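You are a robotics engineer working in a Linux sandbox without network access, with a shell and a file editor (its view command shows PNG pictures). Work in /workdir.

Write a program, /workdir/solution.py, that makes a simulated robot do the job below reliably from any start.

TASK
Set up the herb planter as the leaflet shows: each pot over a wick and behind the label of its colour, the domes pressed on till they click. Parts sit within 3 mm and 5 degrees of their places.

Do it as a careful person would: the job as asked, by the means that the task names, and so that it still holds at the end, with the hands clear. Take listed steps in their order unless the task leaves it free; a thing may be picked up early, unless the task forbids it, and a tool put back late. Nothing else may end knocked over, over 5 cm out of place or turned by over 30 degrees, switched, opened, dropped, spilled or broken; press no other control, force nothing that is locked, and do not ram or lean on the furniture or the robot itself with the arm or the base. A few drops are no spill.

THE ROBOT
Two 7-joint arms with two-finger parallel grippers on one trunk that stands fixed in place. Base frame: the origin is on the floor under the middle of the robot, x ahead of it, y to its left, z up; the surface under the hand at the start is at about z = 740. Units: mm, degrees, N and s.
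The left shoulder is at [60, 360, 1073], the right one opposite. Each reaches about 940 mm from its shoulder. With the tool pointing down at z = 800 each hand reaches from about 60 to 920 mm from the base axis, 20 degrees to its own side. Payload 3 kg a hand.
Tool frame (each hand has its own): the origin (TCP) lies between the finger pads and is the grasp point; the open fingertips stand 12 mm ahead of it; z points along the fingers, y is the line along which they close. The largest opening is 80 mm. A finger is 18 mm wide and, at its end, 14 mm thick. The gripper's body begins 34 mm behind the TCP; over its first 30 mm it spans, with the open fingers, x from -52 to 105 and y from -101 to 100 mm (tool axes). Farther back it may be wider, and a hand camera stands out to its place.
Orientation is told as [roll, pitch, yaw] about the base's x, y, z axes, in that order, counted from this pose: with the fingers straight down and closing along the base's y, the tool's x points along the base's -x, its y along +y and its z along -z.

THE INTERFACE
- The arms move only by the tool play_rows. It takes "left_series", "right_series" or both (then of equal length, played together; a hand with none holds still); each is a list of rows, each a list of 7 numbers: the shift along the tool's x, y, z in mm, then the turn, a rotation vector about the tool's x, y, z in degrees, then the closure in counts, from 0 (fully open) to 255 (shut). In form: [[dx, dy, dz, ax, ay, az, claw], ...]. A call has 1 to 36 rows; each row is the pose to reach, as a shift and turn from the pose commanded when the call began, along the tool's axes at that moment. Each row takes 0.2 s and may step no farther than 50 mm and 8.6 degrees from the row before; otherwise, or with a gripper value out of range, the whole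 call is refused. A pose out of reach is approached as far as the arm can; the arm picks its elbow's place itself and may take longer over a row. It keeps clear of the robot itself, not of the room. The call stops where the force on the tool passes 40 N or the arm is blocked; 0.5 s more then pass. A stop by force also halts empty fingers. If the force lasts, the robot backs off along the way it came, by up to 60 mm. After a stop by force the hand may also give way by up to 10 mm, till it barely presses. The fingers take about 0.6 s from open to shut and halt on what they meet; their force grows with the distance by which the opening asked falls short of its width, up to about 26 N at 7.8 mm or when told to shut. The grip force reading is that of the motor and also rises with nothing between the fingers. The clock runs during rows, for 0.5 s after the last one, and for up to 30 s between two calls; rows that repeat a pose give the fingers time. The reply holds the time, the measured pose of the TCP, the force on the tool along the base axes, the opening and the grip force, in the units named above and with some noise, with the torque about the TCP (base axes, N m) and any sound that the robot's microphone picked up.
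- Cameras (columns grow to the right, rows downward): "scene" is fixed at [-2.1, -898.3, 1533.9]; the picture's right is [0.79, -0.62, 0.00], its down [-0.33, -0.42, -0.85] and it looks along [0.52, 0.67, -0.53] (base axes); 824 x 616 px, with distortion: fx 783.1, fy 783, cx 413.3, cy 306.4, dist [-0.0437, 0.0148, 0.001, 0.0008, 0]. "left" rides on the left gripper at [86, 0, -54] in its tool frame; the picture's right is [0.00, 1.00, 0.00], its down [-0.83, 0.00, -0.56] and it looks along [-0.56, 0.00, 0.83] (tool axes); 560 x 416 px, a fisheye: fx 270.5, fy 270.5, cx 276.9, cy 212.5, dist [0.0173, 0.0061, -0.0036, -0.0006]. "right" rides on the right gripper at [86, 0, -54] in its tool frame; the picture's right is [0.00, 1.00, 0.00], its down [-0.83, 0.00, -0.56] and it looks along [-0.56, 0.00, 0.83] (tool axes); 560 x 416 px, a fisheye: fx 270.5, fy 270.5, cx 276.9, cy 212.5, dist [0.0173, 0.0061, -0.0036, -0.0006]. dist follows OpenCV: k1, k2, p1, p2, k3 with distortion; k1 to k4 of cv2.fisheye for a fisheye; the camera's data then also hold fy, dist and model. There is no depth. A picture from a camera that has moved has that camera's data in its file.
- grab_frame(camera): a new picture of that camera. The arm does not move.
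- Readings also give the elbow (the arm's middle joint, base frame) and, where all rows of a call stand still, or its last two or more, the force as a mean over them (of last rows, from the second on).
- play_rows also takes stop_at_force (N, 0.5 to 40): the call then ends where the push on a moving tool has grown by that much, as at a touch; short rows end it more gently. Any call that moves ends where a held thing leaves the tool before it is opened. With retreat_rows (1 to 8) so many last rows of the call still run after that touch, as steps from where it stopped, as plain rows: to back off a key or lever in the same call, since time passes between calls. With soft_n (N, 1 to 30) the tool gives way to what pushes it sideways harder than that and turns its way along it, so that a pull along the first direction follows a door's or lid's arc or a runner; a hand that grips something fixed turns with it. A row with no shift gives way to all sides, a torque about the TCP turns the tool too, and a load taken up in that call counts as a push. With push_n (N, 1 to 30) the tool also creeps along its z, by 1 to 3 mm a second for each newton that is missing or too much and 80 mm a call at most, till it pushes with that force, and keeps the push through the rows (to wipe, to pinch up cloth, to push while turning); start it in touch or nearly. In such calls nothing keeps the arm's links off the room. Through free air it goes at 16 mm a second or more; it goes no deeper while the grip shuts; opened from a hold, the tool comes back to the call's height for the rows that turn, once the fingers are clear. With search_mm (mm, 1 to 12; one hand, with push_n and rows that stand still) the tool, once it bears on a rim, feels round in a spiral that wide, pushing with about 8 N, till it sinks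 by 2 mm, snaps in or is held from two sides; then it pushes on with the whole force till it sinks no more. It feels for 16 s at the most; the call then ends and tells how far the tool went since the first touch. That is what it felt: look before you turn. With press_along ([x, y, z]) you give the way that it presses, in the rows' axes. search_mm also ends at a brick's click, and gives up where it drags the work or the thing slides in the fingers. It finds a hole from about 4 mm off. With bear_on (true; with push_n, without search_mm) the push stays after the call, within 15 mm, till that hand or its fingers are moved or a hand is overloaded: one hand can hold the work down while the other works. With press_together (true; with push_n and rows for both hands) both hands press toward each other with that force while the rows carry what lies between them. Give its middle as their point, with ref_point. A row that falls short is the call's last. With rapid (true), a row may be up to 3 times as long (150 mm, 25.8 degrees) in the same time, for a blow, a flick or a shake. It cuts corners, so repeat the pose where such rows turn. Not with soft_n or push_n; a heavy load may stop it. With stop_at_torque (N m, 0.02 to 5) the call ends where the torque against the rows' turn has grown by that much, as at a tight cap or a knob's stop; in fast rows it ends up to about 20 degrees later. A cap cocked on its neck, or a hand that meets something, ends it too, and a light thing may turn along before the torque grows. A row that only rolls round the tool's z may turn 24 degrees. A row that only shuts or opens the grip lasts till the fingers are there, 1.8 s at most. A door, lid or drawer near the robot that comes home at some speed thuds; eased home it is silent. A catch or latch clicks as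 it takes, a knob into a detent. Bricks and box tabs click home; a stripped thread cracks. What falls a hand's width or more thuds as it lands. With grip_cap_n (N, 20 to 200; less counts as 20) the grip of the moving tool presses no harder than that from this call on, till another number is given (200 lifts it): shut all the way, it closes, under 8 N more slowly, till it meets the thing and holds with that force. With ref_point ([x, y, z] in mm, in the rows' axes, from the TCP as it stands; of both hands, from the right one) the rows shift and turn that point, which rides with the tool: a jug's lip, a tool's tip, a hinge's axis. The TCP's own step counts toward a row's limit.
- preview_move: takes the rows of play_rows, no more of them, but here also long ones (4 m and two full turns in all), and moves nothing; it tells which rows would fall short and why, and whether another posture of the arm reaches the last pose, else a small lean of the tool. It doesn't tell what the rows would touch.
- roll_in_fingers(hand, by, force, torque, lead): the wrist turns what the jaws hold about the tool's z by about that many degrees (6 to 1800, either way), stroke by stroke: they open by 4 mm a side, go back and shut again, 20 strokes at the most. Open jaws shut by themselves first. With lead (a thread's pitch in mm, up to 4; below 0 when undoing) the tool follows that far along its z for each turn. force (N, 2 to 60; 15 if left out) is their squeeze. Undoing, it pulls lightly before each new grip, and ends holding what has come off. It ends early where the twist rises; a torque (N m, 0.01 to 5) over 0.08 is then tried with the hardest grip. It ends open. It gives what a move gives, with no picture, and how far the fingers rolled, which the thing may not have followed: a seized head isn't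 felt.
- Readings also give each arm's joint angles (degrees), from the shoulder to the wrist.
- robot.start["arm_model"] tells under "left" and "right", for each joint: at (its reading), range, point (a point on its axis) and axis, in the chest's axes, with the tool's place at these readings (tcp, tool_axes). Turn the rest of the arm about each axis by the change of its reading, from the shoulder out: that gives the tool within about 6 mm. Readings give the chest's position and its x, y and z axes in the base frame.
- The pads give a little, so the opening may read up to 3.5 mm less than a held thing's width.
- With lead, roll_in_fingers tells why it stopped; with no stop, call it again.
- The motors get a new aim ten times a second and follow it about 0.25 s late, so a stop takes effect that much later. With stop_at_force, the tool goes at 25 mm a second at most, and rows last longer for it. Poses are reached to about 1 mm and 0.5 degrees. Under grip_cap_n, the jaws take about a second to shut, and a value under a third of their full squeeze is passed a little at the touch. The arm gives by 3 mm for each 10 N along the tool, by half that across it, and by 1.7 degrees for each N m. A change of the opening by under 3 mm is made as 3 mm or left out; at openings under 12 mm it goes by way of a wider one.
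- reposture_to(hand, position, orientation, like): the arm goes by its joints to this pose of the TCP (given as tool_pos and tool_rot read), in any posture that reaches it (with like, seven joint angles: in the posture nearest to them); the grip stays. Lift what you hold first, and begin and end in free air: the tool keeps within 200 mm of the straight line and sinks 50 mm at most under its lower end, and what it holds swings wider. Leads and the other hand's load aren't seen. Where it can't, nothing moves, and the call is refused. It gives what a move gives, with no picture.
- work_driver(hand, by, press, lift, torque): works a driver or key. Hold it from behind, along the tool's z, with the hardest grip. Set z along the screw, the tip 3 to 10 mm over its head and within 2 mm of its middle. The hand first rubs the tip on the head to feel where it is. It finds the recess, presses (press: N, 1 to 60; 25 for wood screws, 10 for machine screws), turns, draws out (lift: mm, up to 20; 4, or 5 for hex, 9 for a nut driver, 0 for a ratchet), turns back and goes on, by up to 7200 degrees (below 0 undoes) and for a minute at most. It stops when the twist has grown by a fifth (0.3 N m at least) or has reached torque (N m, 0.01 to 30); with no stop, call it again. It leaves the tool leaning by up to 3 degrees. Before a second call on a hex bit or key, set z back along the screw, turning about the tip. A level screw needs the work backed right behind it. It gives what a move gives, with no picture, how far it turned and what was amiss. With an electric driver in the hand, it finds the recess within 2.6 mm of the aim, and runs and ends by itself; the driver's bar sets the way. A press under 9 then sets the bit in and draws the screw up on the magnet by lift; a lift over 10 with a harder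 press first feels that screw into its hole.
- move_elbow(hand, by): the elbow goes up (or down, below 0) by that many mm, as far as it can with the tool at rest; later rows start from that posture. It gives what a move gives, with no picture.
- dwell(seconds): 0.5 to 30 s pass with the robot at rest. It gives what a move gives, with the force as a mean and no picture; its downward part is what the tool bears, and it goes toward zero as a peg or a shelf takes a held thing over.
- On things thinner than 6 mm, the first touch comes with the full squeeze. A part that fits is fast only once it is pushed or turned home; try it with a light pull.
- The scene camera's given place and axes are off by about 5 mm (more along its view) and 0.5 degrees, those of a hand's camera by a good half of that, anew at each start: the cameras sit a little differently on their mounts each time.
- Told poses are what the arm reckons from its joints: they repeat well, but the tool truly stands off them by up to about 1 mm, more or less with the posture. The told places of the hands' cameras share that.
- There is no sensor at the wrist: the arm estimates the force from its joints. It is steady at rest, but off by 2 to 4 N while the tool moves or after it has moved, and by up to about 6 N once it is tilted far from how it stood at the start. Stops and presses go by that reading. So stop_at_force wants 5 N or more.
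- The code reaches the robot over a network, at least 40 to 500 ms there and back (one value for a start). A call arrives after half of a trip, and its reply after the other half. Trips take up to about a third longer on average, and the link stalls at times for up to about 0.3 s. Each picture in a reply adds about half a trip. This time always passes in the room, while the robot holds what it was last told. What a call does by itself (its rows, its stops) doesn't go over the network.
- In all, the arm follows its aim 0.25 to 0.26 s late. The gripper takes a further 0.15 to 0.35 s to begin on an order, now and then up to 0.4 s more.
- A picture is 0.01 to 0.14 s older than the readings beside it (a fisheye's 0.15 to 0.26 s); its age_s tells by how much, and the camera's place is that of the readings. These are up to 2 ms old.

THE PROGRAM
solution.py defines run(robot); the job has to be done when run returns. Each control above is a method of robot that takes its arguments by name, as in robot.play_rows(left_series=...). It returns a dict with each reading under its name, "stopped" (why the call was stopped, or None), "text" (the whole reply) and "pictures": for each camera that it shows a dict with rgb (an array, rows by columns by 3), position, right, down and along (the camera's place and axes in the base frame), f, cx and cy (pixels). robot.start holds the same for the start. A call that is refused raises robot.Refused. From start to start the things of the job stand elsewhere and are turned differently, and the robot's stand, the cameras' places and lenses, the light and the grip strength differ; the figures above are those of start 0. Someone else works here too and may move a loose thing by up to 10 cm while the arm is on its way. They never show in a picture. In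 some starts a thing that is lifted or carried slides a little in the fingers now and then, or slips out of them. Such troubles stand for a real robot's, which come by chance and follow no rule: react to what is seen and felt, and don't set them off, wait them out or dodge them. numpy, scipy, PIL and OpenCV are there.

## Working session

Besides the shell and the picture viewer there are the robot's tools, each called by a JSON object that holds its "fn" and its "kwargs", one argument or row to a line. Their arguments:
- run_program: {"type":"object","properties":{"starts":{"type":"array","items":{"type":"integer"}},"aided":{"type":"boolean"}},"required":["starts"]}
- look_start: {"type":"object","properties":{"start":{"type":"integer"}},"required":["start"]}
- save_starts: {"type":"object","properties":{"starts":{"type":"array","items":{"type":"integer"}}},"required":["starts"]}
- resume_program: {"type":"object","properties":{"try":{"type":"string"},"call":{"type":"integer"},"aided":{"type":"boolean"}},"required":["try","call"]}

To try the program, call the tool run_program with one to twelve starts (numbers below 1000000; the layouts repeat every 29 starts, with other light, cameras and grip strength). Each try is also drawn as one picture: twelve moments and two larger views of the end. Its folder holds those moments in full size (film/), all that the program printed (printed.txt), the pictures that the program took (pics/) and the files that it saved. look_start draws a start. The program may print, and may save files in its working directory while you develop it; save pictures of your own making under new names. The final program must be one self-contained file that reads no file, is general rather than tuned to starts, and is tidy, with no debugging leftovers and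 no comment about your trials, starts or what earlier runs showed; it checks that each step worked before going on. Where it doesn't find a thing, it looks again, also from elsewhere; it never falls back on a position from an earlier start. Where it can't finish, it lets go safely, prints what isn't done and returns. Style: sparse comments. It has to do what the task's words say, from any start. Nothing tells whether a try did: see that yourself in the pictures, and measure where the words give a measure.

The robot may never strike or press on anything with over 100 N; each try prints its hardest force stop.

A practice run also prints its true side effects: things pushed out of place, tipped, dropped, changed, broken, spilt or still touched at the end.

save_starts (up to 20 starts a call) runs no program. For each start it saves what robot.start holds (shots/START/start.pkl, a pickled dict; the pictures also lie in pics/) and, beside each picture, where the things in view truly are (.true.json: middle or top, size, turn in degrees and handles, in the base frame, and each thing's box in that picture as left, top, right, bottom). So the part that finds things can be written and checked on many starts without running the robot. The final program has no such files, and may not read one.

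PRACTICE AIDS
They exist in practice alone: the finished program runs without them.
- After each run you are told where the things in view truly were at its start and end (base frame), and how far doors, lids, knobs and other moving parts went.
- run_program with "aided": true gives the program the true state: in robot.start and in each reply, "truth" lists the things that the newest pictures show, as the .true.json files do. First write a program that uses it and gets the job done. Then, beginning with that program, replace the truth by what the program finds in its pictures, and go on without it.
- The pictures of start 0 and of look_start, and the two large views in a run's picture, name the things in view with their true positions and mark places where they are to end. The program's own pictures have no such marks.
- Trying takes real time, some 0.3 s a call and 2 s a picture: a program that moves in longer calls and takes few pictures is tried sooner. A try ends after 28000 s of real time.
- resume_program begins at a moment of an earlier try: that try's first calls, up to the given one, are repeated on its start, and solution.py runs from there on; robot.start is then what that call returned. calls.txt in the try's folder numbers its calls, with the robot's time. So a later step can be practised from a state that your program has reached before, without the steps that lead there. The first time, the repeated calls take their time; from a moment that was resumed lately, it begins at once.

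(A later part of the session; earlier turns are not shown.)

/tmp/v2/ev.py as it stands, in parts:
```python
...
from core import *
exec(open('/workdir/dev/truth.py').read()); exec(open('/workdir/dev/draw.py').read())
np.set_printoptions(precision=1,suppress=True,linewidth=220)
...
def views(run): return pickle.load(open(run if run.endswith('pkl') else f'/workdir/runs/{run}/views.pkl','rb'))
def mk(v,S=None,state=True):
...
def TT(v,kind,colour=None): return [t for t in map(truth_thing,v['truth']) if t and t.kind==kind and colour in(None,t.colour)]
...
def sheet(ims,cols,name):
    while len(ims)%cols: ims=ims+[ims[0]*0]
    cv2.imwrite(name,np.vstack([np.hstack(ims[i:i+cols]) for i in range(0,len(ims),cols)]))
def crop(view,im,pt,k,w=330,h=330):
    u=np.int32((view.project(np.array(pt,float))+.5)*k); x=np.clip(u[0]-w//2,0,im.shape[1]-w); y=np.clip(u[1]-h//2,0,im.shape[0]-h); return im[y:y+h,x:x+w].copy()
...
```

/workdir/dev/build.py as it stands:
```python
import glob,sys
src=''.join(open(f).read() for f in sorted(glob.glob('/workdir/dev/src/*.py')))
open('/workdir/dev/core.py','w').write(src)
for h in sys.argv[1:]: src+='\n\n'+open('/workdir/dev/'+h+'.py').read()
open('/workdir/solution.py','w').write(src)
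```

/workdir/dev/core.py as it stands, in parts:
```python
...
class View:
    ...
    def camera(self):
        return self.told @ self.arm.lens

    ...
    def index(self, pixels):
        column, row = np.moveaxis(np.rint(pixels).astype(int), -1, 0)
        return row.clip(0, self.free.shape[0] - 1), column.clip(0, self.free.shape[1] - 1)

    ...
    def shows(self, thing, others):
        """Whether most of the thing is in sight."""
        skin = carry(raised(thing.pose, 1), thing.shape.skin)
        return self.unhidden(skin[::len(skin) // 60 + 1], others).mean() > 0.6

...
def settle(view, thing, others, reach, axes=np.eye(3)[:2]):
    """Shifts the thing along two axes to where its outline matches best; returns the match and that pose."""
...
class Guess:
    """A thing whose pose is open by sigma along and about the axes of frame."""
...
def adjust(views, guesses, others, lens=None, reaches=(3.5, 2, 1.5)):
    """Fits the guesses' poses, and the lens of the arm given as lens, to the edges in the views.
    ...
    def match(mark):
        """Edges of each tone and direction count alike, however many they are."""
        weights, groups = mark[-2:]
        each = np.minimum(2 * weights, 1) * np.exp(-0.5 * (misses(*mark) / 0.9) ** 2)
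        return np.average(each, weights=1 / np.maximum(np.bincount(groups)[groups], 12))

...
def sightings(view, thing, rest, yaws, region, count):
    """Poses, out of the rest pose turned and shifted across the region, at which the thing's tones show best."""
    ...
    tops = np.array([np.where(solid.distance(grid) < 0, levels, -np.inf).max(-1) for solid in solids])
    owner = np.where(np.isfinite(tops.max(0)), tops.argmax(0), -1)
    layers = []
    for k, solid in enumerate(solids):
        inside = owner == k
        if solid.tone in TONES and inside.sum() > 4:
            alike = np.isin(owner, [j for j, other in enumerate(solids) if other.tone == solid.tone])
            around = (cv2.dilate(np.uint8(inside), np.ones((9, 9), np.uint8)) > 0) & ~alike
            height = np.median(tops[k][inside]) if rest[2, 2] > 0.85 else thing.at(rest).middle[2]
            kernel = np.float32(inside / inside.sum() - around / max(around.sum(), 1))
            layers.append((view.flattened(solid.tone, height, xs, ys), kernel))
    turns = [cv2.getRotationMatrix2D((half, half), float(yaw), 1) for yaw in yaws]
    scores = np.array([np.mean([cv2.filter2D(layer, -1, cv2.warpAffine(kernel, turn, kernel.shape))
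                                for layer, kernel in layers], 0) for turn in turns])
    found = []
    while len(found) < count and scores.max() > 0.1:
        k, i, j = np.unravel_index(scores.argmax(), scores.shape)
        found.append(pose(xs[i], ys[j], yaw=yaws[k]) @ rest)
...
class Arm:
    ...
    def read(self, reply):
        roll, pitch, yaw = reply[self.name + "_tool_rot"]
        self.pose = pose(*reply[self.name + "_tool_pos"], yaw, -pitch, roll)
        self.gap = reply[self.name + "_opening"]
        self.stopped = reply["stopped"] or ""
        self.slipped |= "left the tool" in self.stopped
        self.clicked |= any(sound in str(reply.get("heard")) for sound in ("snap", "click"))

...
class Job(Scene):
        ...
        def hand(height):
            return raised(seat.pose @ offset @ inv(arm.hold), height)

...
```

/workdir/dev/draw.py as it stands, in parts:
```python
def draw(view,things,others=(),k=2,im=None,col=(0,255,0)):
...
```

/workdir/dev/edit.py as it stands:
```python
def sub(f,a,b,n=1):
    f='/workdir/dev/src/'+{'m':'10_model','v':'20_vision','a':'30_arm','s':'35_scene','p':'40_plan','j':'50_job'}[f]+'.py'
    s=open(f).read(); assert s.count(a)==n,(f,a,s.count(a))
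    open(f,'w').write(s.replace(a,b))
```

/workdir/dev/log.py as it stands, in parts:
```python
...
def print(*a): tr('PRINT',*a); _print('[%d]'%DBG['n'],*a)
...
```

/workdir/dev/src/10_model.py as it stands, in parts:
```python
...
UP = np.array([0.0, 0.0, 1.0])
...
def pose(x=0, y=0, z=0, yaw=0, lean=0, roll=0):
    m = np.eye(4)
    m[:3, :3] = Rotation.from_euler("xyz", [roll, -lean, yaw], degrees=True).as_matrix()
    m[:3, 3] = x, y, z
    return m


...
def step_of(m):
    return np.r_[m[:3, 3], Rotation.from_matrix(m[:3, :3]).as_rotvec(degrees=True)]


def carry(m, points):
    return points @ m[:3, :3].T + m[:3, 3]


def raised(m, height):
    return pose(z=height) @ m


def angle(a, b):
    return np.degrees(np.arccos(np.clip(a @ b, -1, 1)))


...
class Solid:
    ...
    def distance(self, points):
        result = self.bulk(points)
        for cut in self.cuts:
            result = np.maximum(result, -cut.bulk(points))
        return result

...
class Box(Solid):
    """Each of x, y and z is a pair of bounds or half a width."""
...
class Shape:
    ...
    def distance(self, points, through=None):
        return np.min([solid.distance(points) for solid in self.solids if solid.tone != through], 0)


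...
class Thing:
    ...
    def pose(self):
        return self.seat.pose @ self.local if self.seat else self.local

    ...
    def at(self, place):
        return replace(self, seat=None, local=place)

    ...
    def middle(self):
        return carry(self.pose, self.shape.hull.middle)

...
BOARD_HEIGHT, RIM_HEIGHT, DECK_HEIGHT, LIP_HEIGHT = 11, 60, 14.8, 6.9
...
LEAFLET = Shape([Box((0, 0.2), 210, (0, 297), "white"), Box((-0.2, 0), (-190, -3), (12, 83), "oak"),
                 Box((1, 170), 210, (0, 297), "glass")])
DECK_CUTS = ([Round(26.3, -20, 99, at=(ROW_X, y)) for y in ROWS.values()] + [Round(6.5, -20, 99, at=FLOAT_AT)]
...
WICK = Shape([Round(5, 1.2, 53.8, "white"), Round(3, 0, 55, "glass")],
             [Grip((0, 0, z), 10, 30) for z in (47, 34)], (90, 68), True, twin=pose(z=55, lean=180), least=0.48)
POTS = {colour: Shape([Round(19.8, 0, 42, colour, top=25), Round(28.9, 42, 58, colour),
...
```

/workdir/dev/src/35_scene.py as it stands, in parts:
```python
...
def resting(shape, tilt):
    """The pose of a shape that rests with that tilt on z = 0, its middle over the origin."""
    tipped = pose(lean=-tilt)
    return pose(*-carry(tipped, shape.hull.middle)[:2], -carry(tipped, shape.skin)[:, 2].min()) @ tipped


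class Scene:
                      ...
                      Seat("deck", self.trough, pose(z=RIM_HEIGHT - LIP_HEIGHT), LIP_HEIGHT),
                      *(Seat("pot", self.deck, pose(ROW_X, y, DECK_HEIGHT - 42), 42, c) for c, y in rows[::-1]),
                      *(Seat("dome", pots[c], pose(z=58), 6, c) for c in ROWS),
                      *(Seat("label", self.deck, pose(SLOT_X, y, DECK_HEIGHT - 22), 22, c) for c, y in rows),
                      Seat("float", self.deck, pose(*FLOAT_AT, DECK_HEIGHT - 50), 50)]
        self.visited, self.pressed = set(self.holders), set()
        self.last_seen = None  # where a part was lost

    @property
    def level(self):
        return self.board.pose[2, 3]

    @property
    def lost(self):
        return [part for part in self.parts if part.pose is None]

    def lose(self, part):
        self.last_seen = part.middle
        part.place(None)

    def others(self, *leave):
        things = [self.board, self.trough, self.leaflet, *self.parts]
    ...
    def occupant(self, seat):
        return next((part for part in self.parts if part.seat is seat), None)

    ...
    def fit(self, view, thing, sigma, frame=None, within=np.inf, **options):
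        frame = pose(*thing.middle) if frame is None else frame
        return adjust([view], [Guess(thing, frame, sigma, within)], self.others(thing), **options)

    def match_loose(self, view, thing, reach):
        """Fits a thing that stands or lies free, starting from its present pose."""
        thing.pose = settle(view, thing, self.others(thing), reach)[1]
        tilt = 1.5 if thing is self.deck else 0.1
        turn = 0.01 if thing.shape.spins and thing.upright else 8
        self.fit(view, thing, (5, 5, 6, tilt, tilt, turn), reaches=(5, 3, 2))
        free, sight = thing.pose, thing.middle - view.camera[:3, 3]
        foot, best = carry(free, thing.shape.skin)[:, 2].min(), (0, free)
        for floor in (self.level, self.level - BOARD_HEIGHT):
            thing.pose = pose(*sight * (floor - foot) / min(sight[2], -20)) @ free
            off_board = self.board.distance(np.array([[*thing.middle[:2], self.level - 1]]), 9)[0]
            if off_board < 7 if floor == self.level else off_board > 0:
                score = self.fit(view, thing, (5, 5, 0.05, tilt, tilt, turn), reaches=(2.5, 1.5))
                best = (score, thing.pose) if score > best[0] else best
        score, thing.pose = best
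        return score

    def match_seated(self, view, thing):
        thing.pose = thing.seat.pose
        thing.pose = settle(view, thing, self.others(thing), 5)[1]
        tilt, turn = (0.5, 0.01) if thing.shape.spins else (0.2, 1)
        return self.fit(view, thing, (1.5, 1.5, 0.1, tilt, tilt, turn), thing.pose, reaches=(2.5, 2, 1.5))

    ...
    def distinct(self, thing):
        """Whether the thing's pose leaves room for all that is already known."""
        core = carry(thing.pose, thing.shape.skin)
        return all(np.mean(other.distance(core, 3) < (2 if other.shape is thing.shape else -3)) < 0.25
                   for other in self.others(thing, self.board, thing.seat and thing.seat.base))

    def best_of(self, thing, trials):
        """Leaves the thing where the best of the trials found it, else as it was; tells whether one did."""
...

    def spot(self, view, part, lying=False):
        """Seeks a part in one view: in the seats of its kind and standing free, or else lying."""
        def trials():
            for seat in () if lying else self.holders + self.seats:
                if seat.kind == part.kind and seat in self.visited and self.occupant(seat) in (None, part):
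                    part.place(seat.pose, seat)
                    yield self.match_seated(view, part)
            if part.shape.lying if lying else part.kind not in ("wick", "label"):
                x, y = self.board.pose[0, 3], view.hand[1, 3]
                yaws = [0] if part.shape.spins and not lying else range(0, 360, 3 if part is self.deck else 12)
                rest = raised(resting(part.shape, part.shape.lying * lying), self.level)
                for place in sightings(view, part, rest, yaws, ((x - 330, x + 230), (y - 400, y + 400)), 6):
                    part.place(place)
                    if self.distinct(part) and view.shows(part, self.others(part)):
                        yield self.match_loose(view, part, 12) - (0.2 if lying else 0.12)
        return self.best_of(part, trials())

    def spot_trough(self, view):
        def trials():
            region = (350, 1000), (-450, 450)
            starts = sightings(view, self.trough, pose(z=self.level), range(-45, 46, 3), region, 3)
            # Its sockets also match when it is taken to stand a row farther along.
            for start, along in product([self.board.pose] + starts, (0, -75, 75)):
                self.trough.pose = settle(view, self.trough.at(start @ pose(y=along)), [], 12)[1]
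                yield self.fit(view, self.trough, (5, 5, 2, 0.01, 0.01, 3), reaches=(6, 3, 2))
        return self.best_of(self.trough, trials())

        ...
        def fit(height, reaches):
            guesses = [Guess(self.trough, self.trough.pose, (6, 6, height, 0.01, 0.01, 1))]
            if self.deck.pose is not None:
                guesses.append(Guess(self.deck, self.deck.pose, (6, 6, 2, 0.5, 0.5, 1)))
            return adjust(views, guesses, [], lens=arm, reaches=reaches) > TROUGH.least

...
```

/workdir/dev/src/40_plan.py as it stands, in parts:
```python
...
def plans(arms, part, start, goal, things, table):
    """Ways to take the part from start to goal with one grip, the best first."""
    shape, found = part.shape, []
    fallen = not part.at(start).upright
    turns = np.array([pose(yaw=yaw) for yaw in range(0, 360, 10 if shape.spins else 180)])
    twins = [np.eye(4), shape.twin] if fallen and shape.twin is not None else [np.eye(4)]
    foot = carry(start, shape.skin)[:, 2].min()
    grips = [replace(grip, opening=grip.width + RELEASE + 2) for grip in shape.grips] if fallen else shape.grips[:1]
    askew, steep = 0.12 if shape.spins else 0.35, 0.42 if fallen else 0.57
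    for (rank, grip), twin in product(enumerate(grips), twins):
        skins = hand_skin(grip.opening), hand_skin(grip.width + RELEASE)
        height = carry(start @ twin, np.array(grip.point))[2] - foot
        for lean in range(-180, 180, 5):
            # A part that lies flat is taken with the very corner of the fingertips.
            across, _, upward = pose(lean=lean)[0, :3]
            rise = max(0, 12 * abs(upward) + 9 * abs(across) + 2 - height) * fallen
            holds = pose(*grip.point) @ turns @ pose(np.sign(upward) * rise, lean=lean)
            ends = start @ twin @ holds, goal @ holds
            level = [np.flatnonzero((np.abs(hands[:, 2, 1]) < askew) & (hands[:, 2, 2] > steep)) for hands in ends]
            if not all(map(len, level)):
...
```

```bash
cd /workdir/dev; cat > /tmp/e.py <<'E'
import sys; sys.path.insert(0,'/workdir/dev')
from edit import sub
s=open('/workdir/dev/src/35_scene.py').read()
i=s.index('    def match_loose'); j=s.index('    def match_seated')
s=s[:i]+'''    def floors(self, thing):
        """The heights of the table and of the level surfaces on it, each with the thing that it belongs to."""
        tops = (self.board, 0), (self.trough, 5), (self.deck, DECK_HEIGHT)
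        return [(self.level - BOARD_HEIGHT, None)] + [(base.pose[2, 3] + height, base) for base, height in tops
                                                      if base in self.others(thing)]

    def borne(self, thing, floor, base):
        """Whether that floor lies bare under the thing's middle."""
        def gap(other, rise):
            return other.distance(np.array([[*thing.middle[:2], floor + rise]]), 12)[0]

        covered = any(gap(other, 4) < 0 for _, other in self.floors(thing) if other)
        return not covered and (base is None or gap(base, -1) < 12)

    def match_loose(self, view, thing, reach):
        """Fits a thing that stands or lies free, starting from its present pose."""
        thing.pose = settle(view, thing, self.others(thing), reach)[1]
        tilt = 1.5 if thing is self.deck else 0.1
        turn = 0.01 if thing.shape.spins and thing.upright else 8
        self.fit(view, thing, (5, 5, 6, tilt, tilt, turn), reaches=(5, 3, 2))
        free, best = thing.at(thing.pose), (0, thing.pose)
        sight = free.middle - view.camera[:3, 3]
        for floor, base in self.floors(thing):
            thing.pose = pose(*sight * (floor - free.foot) / min(sight[2], -20)) @ free.pose
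            if abs(floor - free.foot) < 25 and self.borne(thing, floor, base):
                score = self.fit(view, thing, (5, 5, 0.05, tilt, tilt, turn), reaches=(2.5, 1.5))
                best = (score, thing.pose) if score > best[0] else best
        score, thing.pose = best
        return score

    def match_fallen(self, view, part, views):
        """Fits a part in any attitude to this view and one more; yields the match of each pose that it tries."""
        score = self.match_loose(view, part, 12)
        yield score - 0.2
        others = self.others(part)
        more = [other for other in views if other is not view and score > 0.2 and other.shows(part, others)]
        if more:
            pair = [view, min(more, key=lambda other: norm(other.camera[:3, 3] - part.middle))]
            yield adjust(pair, [Guess(part, pose(*part.middle), (2, 2, 0.05, 0.1, 0.1, 3))], others, reaches=(3, 1.5))
            self.fit(view, part, (5, 5, 6, 10, 10, 10), reaches=(6, 3, 2))
            sight = part.middle - view.camera[:3, 3]
            part.pose = settle(pair[1], part, others, 28, np.outer([1, 0], sight / norm(sight)))[1]
            guess = Guess(part, pose(*part.middle), (4, 4, 4, 10, 10, 10))
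            yield adjust(pair, [guess], others, reaches=(7, 5, 3, 2, 1.5)) - 0.1

'''+s[j:]
i=s.index('    def spot(self'); j=s.index('    def spot_trough')
s=s[:i]+'''    def guesses(self, view, part, tilt, floor):
        """Puts the part at one place after another where the view hints at it."""
        x, y = self.board.pose[0, 3], view.hand[1, 3]
        yaws = [0] if part.shape.spins and not tilt else range(0, 360, 3 if part is self.deck else 12)
        rest = raised(resting(part.shape, tilt), floor)
        for place in sightings(view, part, rest, yaws, ((x - 330, x + 230), (y - 400, y + 400)), 6):
            part.place(place)
            if self.distinct(part) and view.shows(part, self.others(part)):
                yield place

    def spot(self, view, part):
        """Seeks a part in the seats of its kind, and standing free."""
        def trials():
            for seat in self.holders + self.seats:
                if seat.kind == part.kind and seat in self.visited and self.occupant(seat) in (None, part):
                    part.place(seat.pose, seat)
                    yield self.match_seated(view, part)
            for _ in self.guesses(view, part, 0, self.level) if part.kind not in ("wick", "label") else ():
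                yield self.match_loose(view, part, 12) - 0.12
        return self.best_of(part, trials())

    def spot_fallen(self, views, part):
        """Seeks a part that may have come to rest in any way, on the board or on the trough."""
        def trials():
            for floor, tilt, view in product((0, RIM_HEIGHT + 4), (*part.shape.tilts, 0), views):
                for _ in self.guesses(view, part, tilt, self.level + floor):
                    yield from self.match_fallen(view, part, views)
        return self.best_of(part, trials())

'''+s[j:]
open('/workdir/dev/src/35_scene.py','w').write(s)
sub('m','''    @property
    def upright(self):''','''    @property
    def foot(self):
        return carry(self.pose, self.shape.skin)[:, 2].min()

    @property
    def upright(self):''')
sub('p','''    foot = carry(start, shape.skin)[:, 2].min()
''','')
sub('p','''[2] - foot''','''[2] - part.at(start).foot''')
sub('v','''            height = np.median(tops[k][inside]) if rest[2, 2] > 0.85 else thing.at(rest).middle[2]
''','''            body = levels[np.nonzero(solid.distance(grid) < 0)[2]]
            height = np.median(tops[k][inside] if rest[2, 2] > 0.85 else body)
''')
E
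python3 /tmp/e.py; python3 build.py; cat > tvis.py <<'E'
from ev import *
import warnings; warnings.simplefilter('ignore')
def cases():
  for run in sorted(glob.glob('/workdir/runs/01[34]*')):
    V=views(run+'/views.pkl'); D=[(i,v) for i,v in enumerate(V) if v['tag']=='dropped']; seen=[]
    for (i,a),(j,b) in zip(D[::2],D[1::2]):
        S,_=mk(a); part=S.parts[a['part']]
        c=[t for t in TT(b,part.kind,part.colour) if not any(norm(t.middle-m)<8 for m in seen) and not any(p.pose is not None and norm(p.middle-t.middle)<8 for p in S.parts if p.kind==part.kind)]
        seen+=[t.middle for t in c]
        if c and c[0].middle[2]>700: yield int(run.split('start')[1]),j,a,b,c[0]
def prep(a,b,t):
    S,va=mk(a); S,vb=mk(b,S); part=S.parts[a['part']]; S.visited|=set(S.seats)
    T=[x for x in map(truth_thing,b['truth']) if x and norm(x.middle-t.middle)>1]
    for p in S.parts:
        if p is not part and not p.seat and p is not S.deck:
            c=[x for x in T if x.kind==p.kind and x.colour==p.colour and not any(q is not p and q.pose is not None and norm(q.middle-x.middle)<5 for q in S.parts)]
            if c: p.place(min(c,key=lambda x:0 if p.pose is None else norm(x.middle-p.middle)).pose)
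    return S,va,vb,part
if __name__=='__main__':
  k=int(sys.argv[1]); ims=[]
  for n,j,a,b,t in [c for c in cases() if len(sys.argv)<3 or c[4].kind in sys.argv[2:]][k::2]:
    S,va,vb,part=prep(a,b,t); t0=time.time(); L=[]
    bo=S.best_of
    def spy(thing,trials):
        def g():
            for s in trials: L.append((s,norm(thing.middle-t.middle),S.distinct(thing))); yield s
        return bo(thing,g())
    S.best_of=spy
    how='up' if S.spot(va,part) or S.spot(vb,part) else 'fall' if S.spot_fallen([va,vb],part) else 'NONE'
    ang=None if part.pose is None else round(angle(part.pose[:3,2],t.pose[:3,2]))
    print(n,'v%d'%j,t,(t.middle-S.board.pose[:3,3]).round(),'tilt %.0f'%angle(t.pose[:3,2],UP),how,'err',None if part.pose is None else part.middle-t.middle,ang,'good %.2f bad %.2f'%(max([s for s,d,ok in L if d<8 and ok],default=0),max([s for s,d,ok in L if d>=8 and ok],default=0)),'%.0fs'%(time.time()-t0),flush=True)
E
export OMP_NUM_THREADS=1 OPENBLAS_NUM_THREADS=1; (timeout 560 python3 tvis.py 0 > /tmp/f0 2>&1 & timeout 560 python3 tvis.py 1 > /tmp/f1 2>&1; wait); sort /tmp/f0 /tmp/f1 | sed -E 's/ +/ /g'
```

```text
30 v13 wick [-40. 242. 5.] tilt 90 fall err [ 174.2 -317.3 -1.7] 148 good 0.00 bad 0.72 2s
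30 v17 wick [ 30. 242. 27.] tilt 0 fall err [ 97.3 -369.9 -24. ] 68 good 0.00 bad 0.71 4s
30 v21 wick [ 3. 116. 11.] tilt 90 fall err [ 129.1 -206.7 -7.7] 57 good 0.00 bad 0.73 3s
30 v33 yellow pot [-159. 225. 43.] tilt 0 up err [-0.6 -1.1 0. ] 0 good 0.71 bad 0.21 0s
30 v38 blue pot [-58. 310. 28.] tilt 78 fall err [-0.7 -0.8 0.2] 155 good 0.72 bad 0.27 1s
30 v43 orange pot [-62. 232. 43.] tilt 0 up err [-1.3 -0.4 0. ] 0 good 0.69 bad 0.15 1s
32 v13 wick [ 36. 266. 27.] tilt 0 up err [-2.3 0.7 0.2] 0 good 0.88 bad 0.00 0s
32 v17 wick [ 24. 170. 27.] tilt 0 fall err [ 0.9 2.2 -2.5] 2 good 0.67 bad 0.65 6s
32 v21 wick [ 44. 165. 5.] tilt 90 fall err [ 92.5 -238.6 -1.7] 35 good 0.00 bad 0.71 3s
32 v37 yellow pot [-118. 157. 43.] tilt 0 up err [-1.7 1.6 0. ] 0 good 0.73 bad 0.15 0s
32 v42 blue pot [ -6. 197. 28.] tilt 79 fall err [-1.4 0.7 0.2] 16 good 0.71 bad 0.37 4s
32 v47 orange pot [-107. 319. 43.] tilt 0 up err [-1.7 1.1 0. ] 0 good 0.76 bad 0.24 0s
36 v13 wick [-36. 11. 11.] tilt 90 fall err [ 202.7 -188.8 -17.2] 163 good 0.00 bad 0.71 1s
36 v17 wick [ 25. -10. 20.] tilt 110 up err [-10.2 25.7 13.5] 110 good 0.00 bad 0.49 0s
36 v21 wick [ 20. 176. 14.] tilt 112 up err [ -5.9 -160.1 19.5] 112 good 0.00 bad 0.51 0s
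36 v35 yellow pot [-12. -7. 111.] tilt 0 fall err [-0.7 0.4 0.4] 0 good 0.67 bad 0.41 7s
36 v40 blue pot [-57. 236. 43.] tilt 0 up err [-1.8 0.8 0. ] 0 good 0.75 bad 0.18 0s
36 v45 orange pot [ -4. 185. 28.] tilt 78 fall err [-0.3 0.6 0.2] 3 good 0.82 bad 0.23 1s
37 v16 wick [ 18. -19. 33.] tilt 0 fall err [ 120.2 -148.5 -39.5] 90 good 0.00 bad 0.70 5s
37 v20 wick [ 46. 239. 15.] tilt 113 up err [ -34.7 -226.7 18.5] 113 good 0.00 bad 0.54 0s
37 v24 wick [15. 95. 33.] tilt 0 up err [-1.8 1.9 0.1] 0 good 0.88 bad 0.51 0s
37 v36 yellow pot [-87. 121. 43.] tilt 0 up err [-1.8 1. 0. ] 0 good 0.78 bad 0.14 0s
37 v41 blue pot [110. 95. 17.] tilt 78 fall err [-3.8 2.2 0.2] 8 good 0.62 bad 0.21 6s
37 v46 orange pot [ 2. 177. 28.] tilt 78 fall err [-1.1 1. 0.2] 7 good 0.83 bad 0.36 1s
40 v40 dome [-43. 186. 24.] tilt 133 fall err [ 79.7 -83.2 68.1] 85 good 0.15 bad 0.48 9s
40 v45 dome [-122. -168. 29.] tilt 0 up err [ 1.3 -0.3 0.2] 0 good 0.71 bad 0.25 0s
40 v50 dome [ -34. -191. 29.] tilt 0 up err [0.2 0.5 0.2] 0 good 0.59 bad 0.23 0s
40 v54 orange label [ 9. -236. 2.] tilt 90 fall err [ 0.1 0.3 -0.2] 179 good 0.74 bad 0.15 1s
40 v58 blue label [-12. -67. 86.] tilt 90 NONE err None None good 0.08 bad 0.37 9s
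40 v62 yellow label [ 36. -201. 26.] tilt 0 up err [-0.8 1.1 -0. ] 0 good 0.90 bad 0.00 0s
40 v67 float [-193. -378. 41.] tilt 0 up err [-0.4 -0.4 -0. ] 0 good 0.73 bad 0.14 0s
41 v50 dome [-128. -167. 29.] tilt 0 up err [-1.5 0.6 0.2] 0 good 0.69 bad 0.21 0s
41 v55 dome [ -22. -222. 29.] tilt 0 up err [-2.5 0.1 0.2] 0 good 0.55 bad 0.19 0s
41 v60 orange label [-35. 118. 86.] tilt 90 fall err [ 25.2 -13.1 -14.8] 97 good 0.42 bad 0.48 11s
41 v64 blue label [ -23. -174. 2.] tilt 90 fall err [-1.6 0. -0.2] 180 good 0.73 bad 0.14 1s
41 v68 yellow label [-38. -53. 69.] tilt 0 up err [-1. -0.2 -0. ] 0 good 0.59 bad 0.12 0s
43 v39 dome [-121. -123. 29.] tilt 0 up err [-1.1 -0.4 0.2] 0 good 0.74 bad 0.20 0s
43 v44 dome [-101. -174. 24.] tilt 133 NONE err None None good 0.19 bad 0.29 8s
43 v50 orange label [ 13. -101. 70.] tilt 90 fall err [-3.2 -1.6 -0.8] 18 good 0.60 bad 0.48 10s
43 v54 blue label [ 35. -344. 26.] tilt 0 up err [-1. -0.3 -0.1] 0 good 0.91 bad 0.20 0s
43 v58 yellow label [ 35. -199. 26.] tilt 0 up err [-1.4 -1. -0.1] 0 good 0.92 bad 0.00 0s
43 v63 float [ -22. -209. 10.] tilt 84 fall err [-0.9 -0.1 -0.1] 22 good 0.77 bad 0.27 1s
44 v343 dome [-139. 6. 44.] tilt 0 up err [-0.9 -0.5 0.3] 0 good 0.48 bad 0.26 0s
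44 v348 dome [-143. -198. 29.] tilt 0 up err [-0.8 -1.1 0.2] 0 good 0.73 bad 0.24 0s
44 v357 blue label [ 13. -263. 18.] tilt 90 fall err [ 8.1 8.3 -17.9] 86 good 0.52 bad 0.65 13s
44 v361 yellow label [-148. 7. 17.] tilt 90 fall err [1.2 0.5 0.6] 94 good 0.63 bad 0.45 9s
44 v366 float [ -33. -211. 10.] tilt 84 NONE err None None good 0.00 bad 0.25 6s
```

```bash
cd /workdir/dev; grep -h "confirm wick\|spot wick" ../runs/009*/trace.txt ../runs/01[12]*/trace.txt | awk '{print $3,$5,$6, ($NF=="row")?"socket":"holder"}' | sort | awk '{k=$1" "$2" "$4; a[k]=a[k]" "$3} END{for(k in a) print k":"a[k]}' | cut -c1-400
cat > d3.py <<'E'
from tvis import *
ims=[]
for n,j,a,b,t in cases():
    if t.kind=='dome' and not t.upright or (n,j) in((30,17),(37,20),(36,21)):
        S,va,vb,part=prep(a,b,t)
        for v in (va,vb):
            best=(0,None)
            for yaw in range(0,360,10):
                tilt=angle(t.pose[:3,2],UP)
                part.place(pose(*t.middle[:2],751,yaw)@resting(part.shape,tilt))
                s,p=settle(v,part,S.others(part),4)
                if s>best[0]: best=s,p
            if best[1] is not None: part.place(best[1])
            s=S.fit(v,part,(3,3,1,3,3,5))
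            ims.append(txt(crop(v,draw(v,[part],S.others(part),k=4),t.middle,4,400,400),'%d %d %.2f'%(n,j,s)))
sheet(ims,4,'/tmp/a.png')
E
python3 d3.py
```

```text
confirm True socket: 0.57 0.58 0.70 0.70 0.71 0.73 0.77 0.77 0.79 0.80 0.80 0.82 0.83 0.84 0.85 0.86 0.87 0.88
spot False holder: max max max max
spot True holder: 0.57 0.60 0.61 0.65 0.67 0.69 0.69 0.72 0.74 0.79 0.79 0.79 0.81 0.81 0.83 0.85 0.85 0.87 0.91
confirm False holder: 0.47
confirm True holder: 0.62 0.63 0.64 0.64 0.71 0.73 0.76 0.78 0.79 0.79 0.80 0.83 0.85 0.86 0.89 0.90 0.94 0.95
```

View /tmp/a.png

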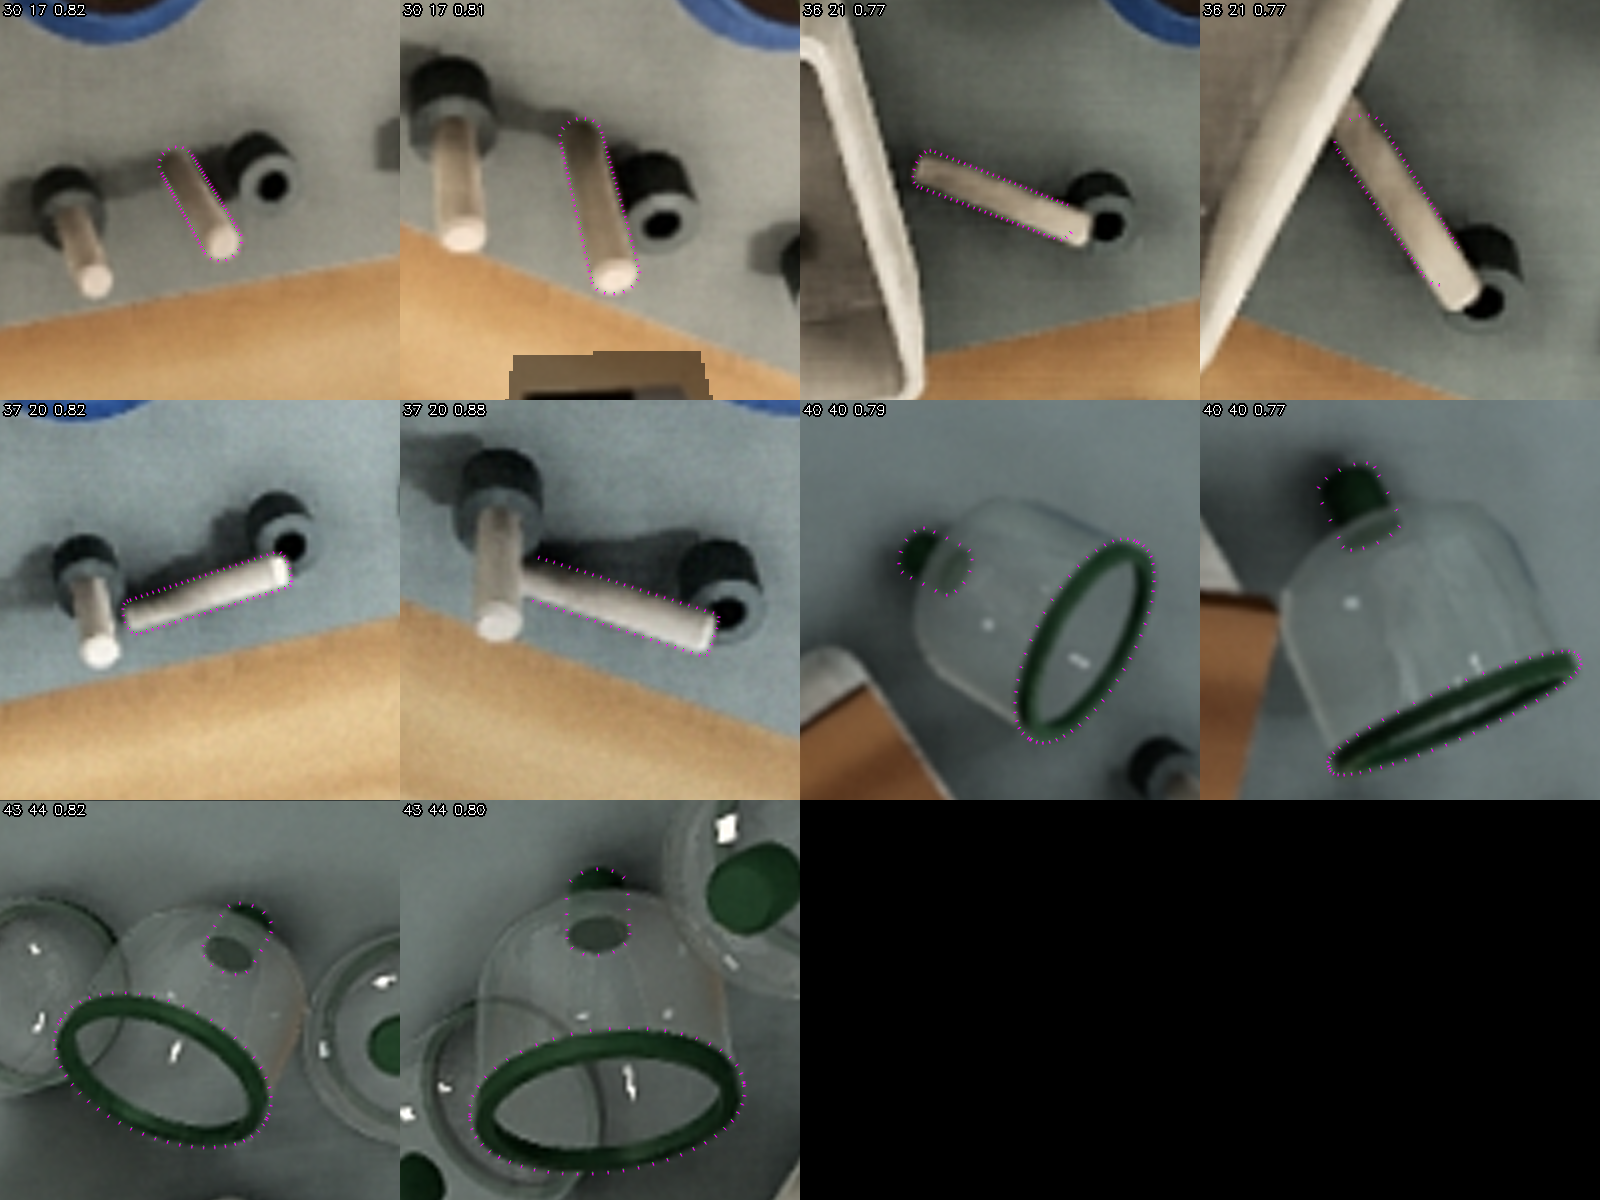

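```bash
cd /workdir/dev; cat > /tmp/e.py <<'E'
import sys; sys.path.insert(0,'/workdir/dev')
from edit import sub
s=open('/workdir/dev/src/35_scene.py').read()
i=s.index('    def guesses'); j=s.index('    def spot_trough')
s=s[:i]+'''    def by_tone(self, view, part, rest, yaws):
        x, y = self.board.pose[0, 3], view.hand[1, 3]
        return sightings(view, part, rest, yaws, ((x - 330, x + 230), (y - 400, y + 400)), 10)

    def by_outline(self, view, part, rest, yaws):
        tiles = self.last_seen[:2] + list(product((-100, 0, 100), repeat=2))
        matches = [settle(view, part.at(pose(*tile, yaw=yaw) @ rest), [], 50) for tile, yaw in product(tiles, yaws)]
        return [place for _, place in sorted(matches, key=lambda match: -match[0])]

    def guesses(self, search, view, part, tilt=0, floor=0):
        """Puts the part at one place after another where the search finds a hint of it."""
        yaws = [0] if part.shape.spins and not tilt else range(0, 360, 3 if part is self.deck else 15)
        tried = []
        for place in search(view, part, raised(resting(part.shape, tilt), self.level + floor), yaws):
            part.place(place)
            fresh = all(norm(step_of(inv(other) @ place)) > 25 for other in tried)
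            if len(tried) < 6 and fresh and self.distinct(part) and view.shows(part, self.others(part)):
                tried.append(place)
                yield place

    def spot(self, view, part):
        """Seeks a part in the seats of its kind, and standing free."""
        def trials():
            for seat in self.holders + self.seats:
                if seat.kind == part.kind and seat in self.visited and self.occupant(seat) in (None, part):
                    part.place(seat.pose, seat)
                    yield self.match_seated(view, part)
            for _ in self.guesses(self.by_tone, view, part) if part.kind not in ("wick", "label") else ():
                yield self.match_loose(view, part, 12) - 0.12
        return self.best_of(part, trials())

    def spot_fallen(self, views, part):
        """Seeks a part that may have come to rest in any way, on the board or on the trough."""
        def trials():
            searches = [self.by_tone] + [self.by_outline] * (self.last_seen is not None and part is not self.deck)
            for search, floor, view, tilt in product(searches, (0, RIM_HEIGHT + 4), views, (*part.shape.tilts, 0)):
                for _ in self.guesses(search, view, part, tilt, floor):
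                    yield from self.match_fallen(view, part, views)
        return self.best_of(part, trials())

'''+s[j:]
open('/workdir/dev/src/35_scene.py','w').write(s)
sub('m','''                 Box((1, 170), 210, (0, 297), "glass")])''','''                 Box((1, 170), 210, (0, 297), "glass")])''')
sub('s','''        return all(np.mean(other.distance(core, 3) < (2 if other.shape is thing.shape else -3)) < 0.25
''','''        margins = {id(thing.shape): 2, id(LEAFLET): 20}
        return all(np.mean(other.distance(core, 21) < margins.get(id(other.shape), -3)) < 0.25
''')
sub('m','''twin=pose(z=55, lean=180), least=0.48)''','''twin=pose(z=55, lean=180), least=0.55)''')
E
python3 /tmp/e.py; python3 build.py;  export OMP_NUM_THREADS=1 OPENBLAS_NUM_THREADS=1; (timeout 560 python3 tvis.py 0 wick dome > /tmp/f0 2>&1 & timeout 560 python3 tvis.py 1 wick dome > /tmp/f1 2>&1; wait); sort /tmp/f0 /tmp/f1 | sed -E 's/ +/ /g' | grep -v " up err.* 0s"
```

```text
30 v13 wick [-40. 242. 5.] tilt 90 fall err [250.6 375.7 -11.2] 120 good 0.00 bad 0.65 4s
30 v17 wick [ 30. 242. 27.] tilt 0 NONE err None None good 0.00 bad 0.55 6s
30 v21 wick [ 3. 116. 11.] tilt 90 NONE err None None good 0.00 bad 0.45 5s
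32 v17 wick [ 24. 170. 27.] tilt 0 fall err [ 0.9 2.2 -2.5] 2 good 0.67 bad 0.60 5s
32 v21 wick [ 44. 165. 5.] tilt 90 NONE err None None good 0.00 bad 0.40 4s
36 v13 wick [-36. 11. 11.] tilt 90 NONE err None None good 0.00 bad 0.46 5s
36 v17 wick [ 25. -10. 20.] tilt 110 NONE err None None good 0.00 bad 0.49 5s
36 v21 wick [ 20. 176. 14.] tilt 112 fall err [ 3.3 0.2 -9.2] 60 good 0.00 bad 0.82 0s
37 v16 wick [ 18. -19. 33.] tilt 0 fall err [ 0.5 -383.9 -43.2] 86 good 0.00 bad 0.56 4s
37 v20 wick [ 46. 239. 15.] tilt 113 fall err [ 6.1 8.8 -10.2] 153 good 0.58 bad 0.73 2s
40 v40 dome [-43. 186. 24.] tilt 133 fall err [ 79.7 -83.2 68.1] 85 good 0.12 bad 0.48 9s
43 v44 dome [-101. -174. 24.] tilt 133 NONE err None None good 0.18 bad 0.30 8s
```

```bash
cd /workdir/dev; cat > /tmp/e.py <<'E'
import sys; sys.path.insert(0,'/workdir/dev')
from edit import sub
s=open('/workdir/dev/src/35_scene.py').read()
i=s.index('    def match_fallen'); j=s.index('    def match_seated')
s=s[:i]+'''    def match_fallen(self, view, part, views):
        """Fits a part that lies on a floor; with a second view of it, also one that leans on something."""
        score, others = self.match_loose(view, part, 12), self.others(part)
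        more = [other for other in views if other is not view and score > 0.2 and other.shows(part, others)]
        if not more:
            return score - 0.25
        pair = [view, min(more, key=lambda other: norm(other.camera[:3, 3] - part.middle))]
        score = adjust(pair, [Guess(part, pose(*part.middle), (2, 2, 0.05, 0.1, 0.1, 3))], others, reaches=(3, 1.5))
        lying, sight = part.pose, part.middle - view.camera[:3, 3]
        self.fit(view, part, (5, 5, 6, 10, 10, 10), reaches=(6, 3, 2))
        part.pose = settle(pair[1], part, others, 28, np.outer([1, 0], sight / norm(sight)))[1]
        guess = Guess(part, pose(*part.middle), (4, 4, 4, 10, 10, 10))
        leaning = adjust(pair, [guess], others, reaches=(7, 5, 3, 2, 1.5)) - 0.06
        if leaning > score and part.foot > self.level - BOARD_HEIGHT - 3:
            return leaning
        part.pose = lying
        return score

'''+s[j:]
s=s.replace("yield from self.match_fallen","yield self.match_fallen")
open('/workdir/dev/src/35_scene.py','w').write(s)
E
python3 /tmp/e.py; python3 build.py; sed -i "s/S.visited|=set(S.seats)/S.visited|=set(S.seats); S.last_seen=a['last_seen']/" tvis.py; export OMP_NUM_THREADS=1 OPENBLAS_NUM_THREADS=1; (timeout 570 python3 tvis.py 0 wick dome > /tmp/f0 2>&1 & timeout 570 python3 tvis.py 1 wick dome > /tmp/f1 2>&1; wait); sort /tmp/f0 /tmp/f1 | sed -E 's/ +/ /g' | grep -v " up err.* 0s"
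```

```text
30 v13 wick [-40. 242. 5.] tilt 90 NONE err None None good 0.00 bad 0.45 26s
30 v17 wick [ 30. 242. 27.] tilt 0 fall err [ 0.3 -0.6 0.2] 0 good 0.80 bad 0.59 12s
30 v21 wick [ 3. 116. 11.] tilt 90 fall err [-16. 2.6 5.4] 6 good 0.66 bad 0.67 28s
32 v17 wick [ 24. 170. 27.] tilt 0 fall err [ 0.9 2.2 -2.5] 2 good 0.69 bad 0.44 28s
32 v21 wick [ 44. 165. 5.] tilt 90 fall err [-7.2 -2.2 9.3] 153 good 0.49 bad 0.65 24s
36 v13 wick [-36. 11. 11.] tilt 90 NONE err None None good 0.30 bad 0.46 27s
36 v17 wick [ 25. -10. 20.] tilt 110 NONE err None None good 0.00 bad 0.54 27s
36 v21 wick [ 20. 176. 14.] tilt 112 fall err [ 3.3 0.2 -9.2] 60 good 0.00 bad 0.82 1s
37 v16 wick [ 18. -19. 33.] tilt 0 NONE err None None good 0.00 bad 0.54 28s
37 v20 wick [ 46. 239. 15.] tilt 113 fall err [-4.8 -1.1 6.7] 144 good 0.00 bad 0.73 1s
40 v40 dome [-43. 186. 24.] tilt 133 fall err [-0.4 1.1 -1.6] 92 good 0.73 bad 0.20 11s
43 v44 dome [-101. -174. 24.] tilt 133 fall err [-1.4 0.2 -0. ] 6 good 0.75 bad 0.32 10s
```

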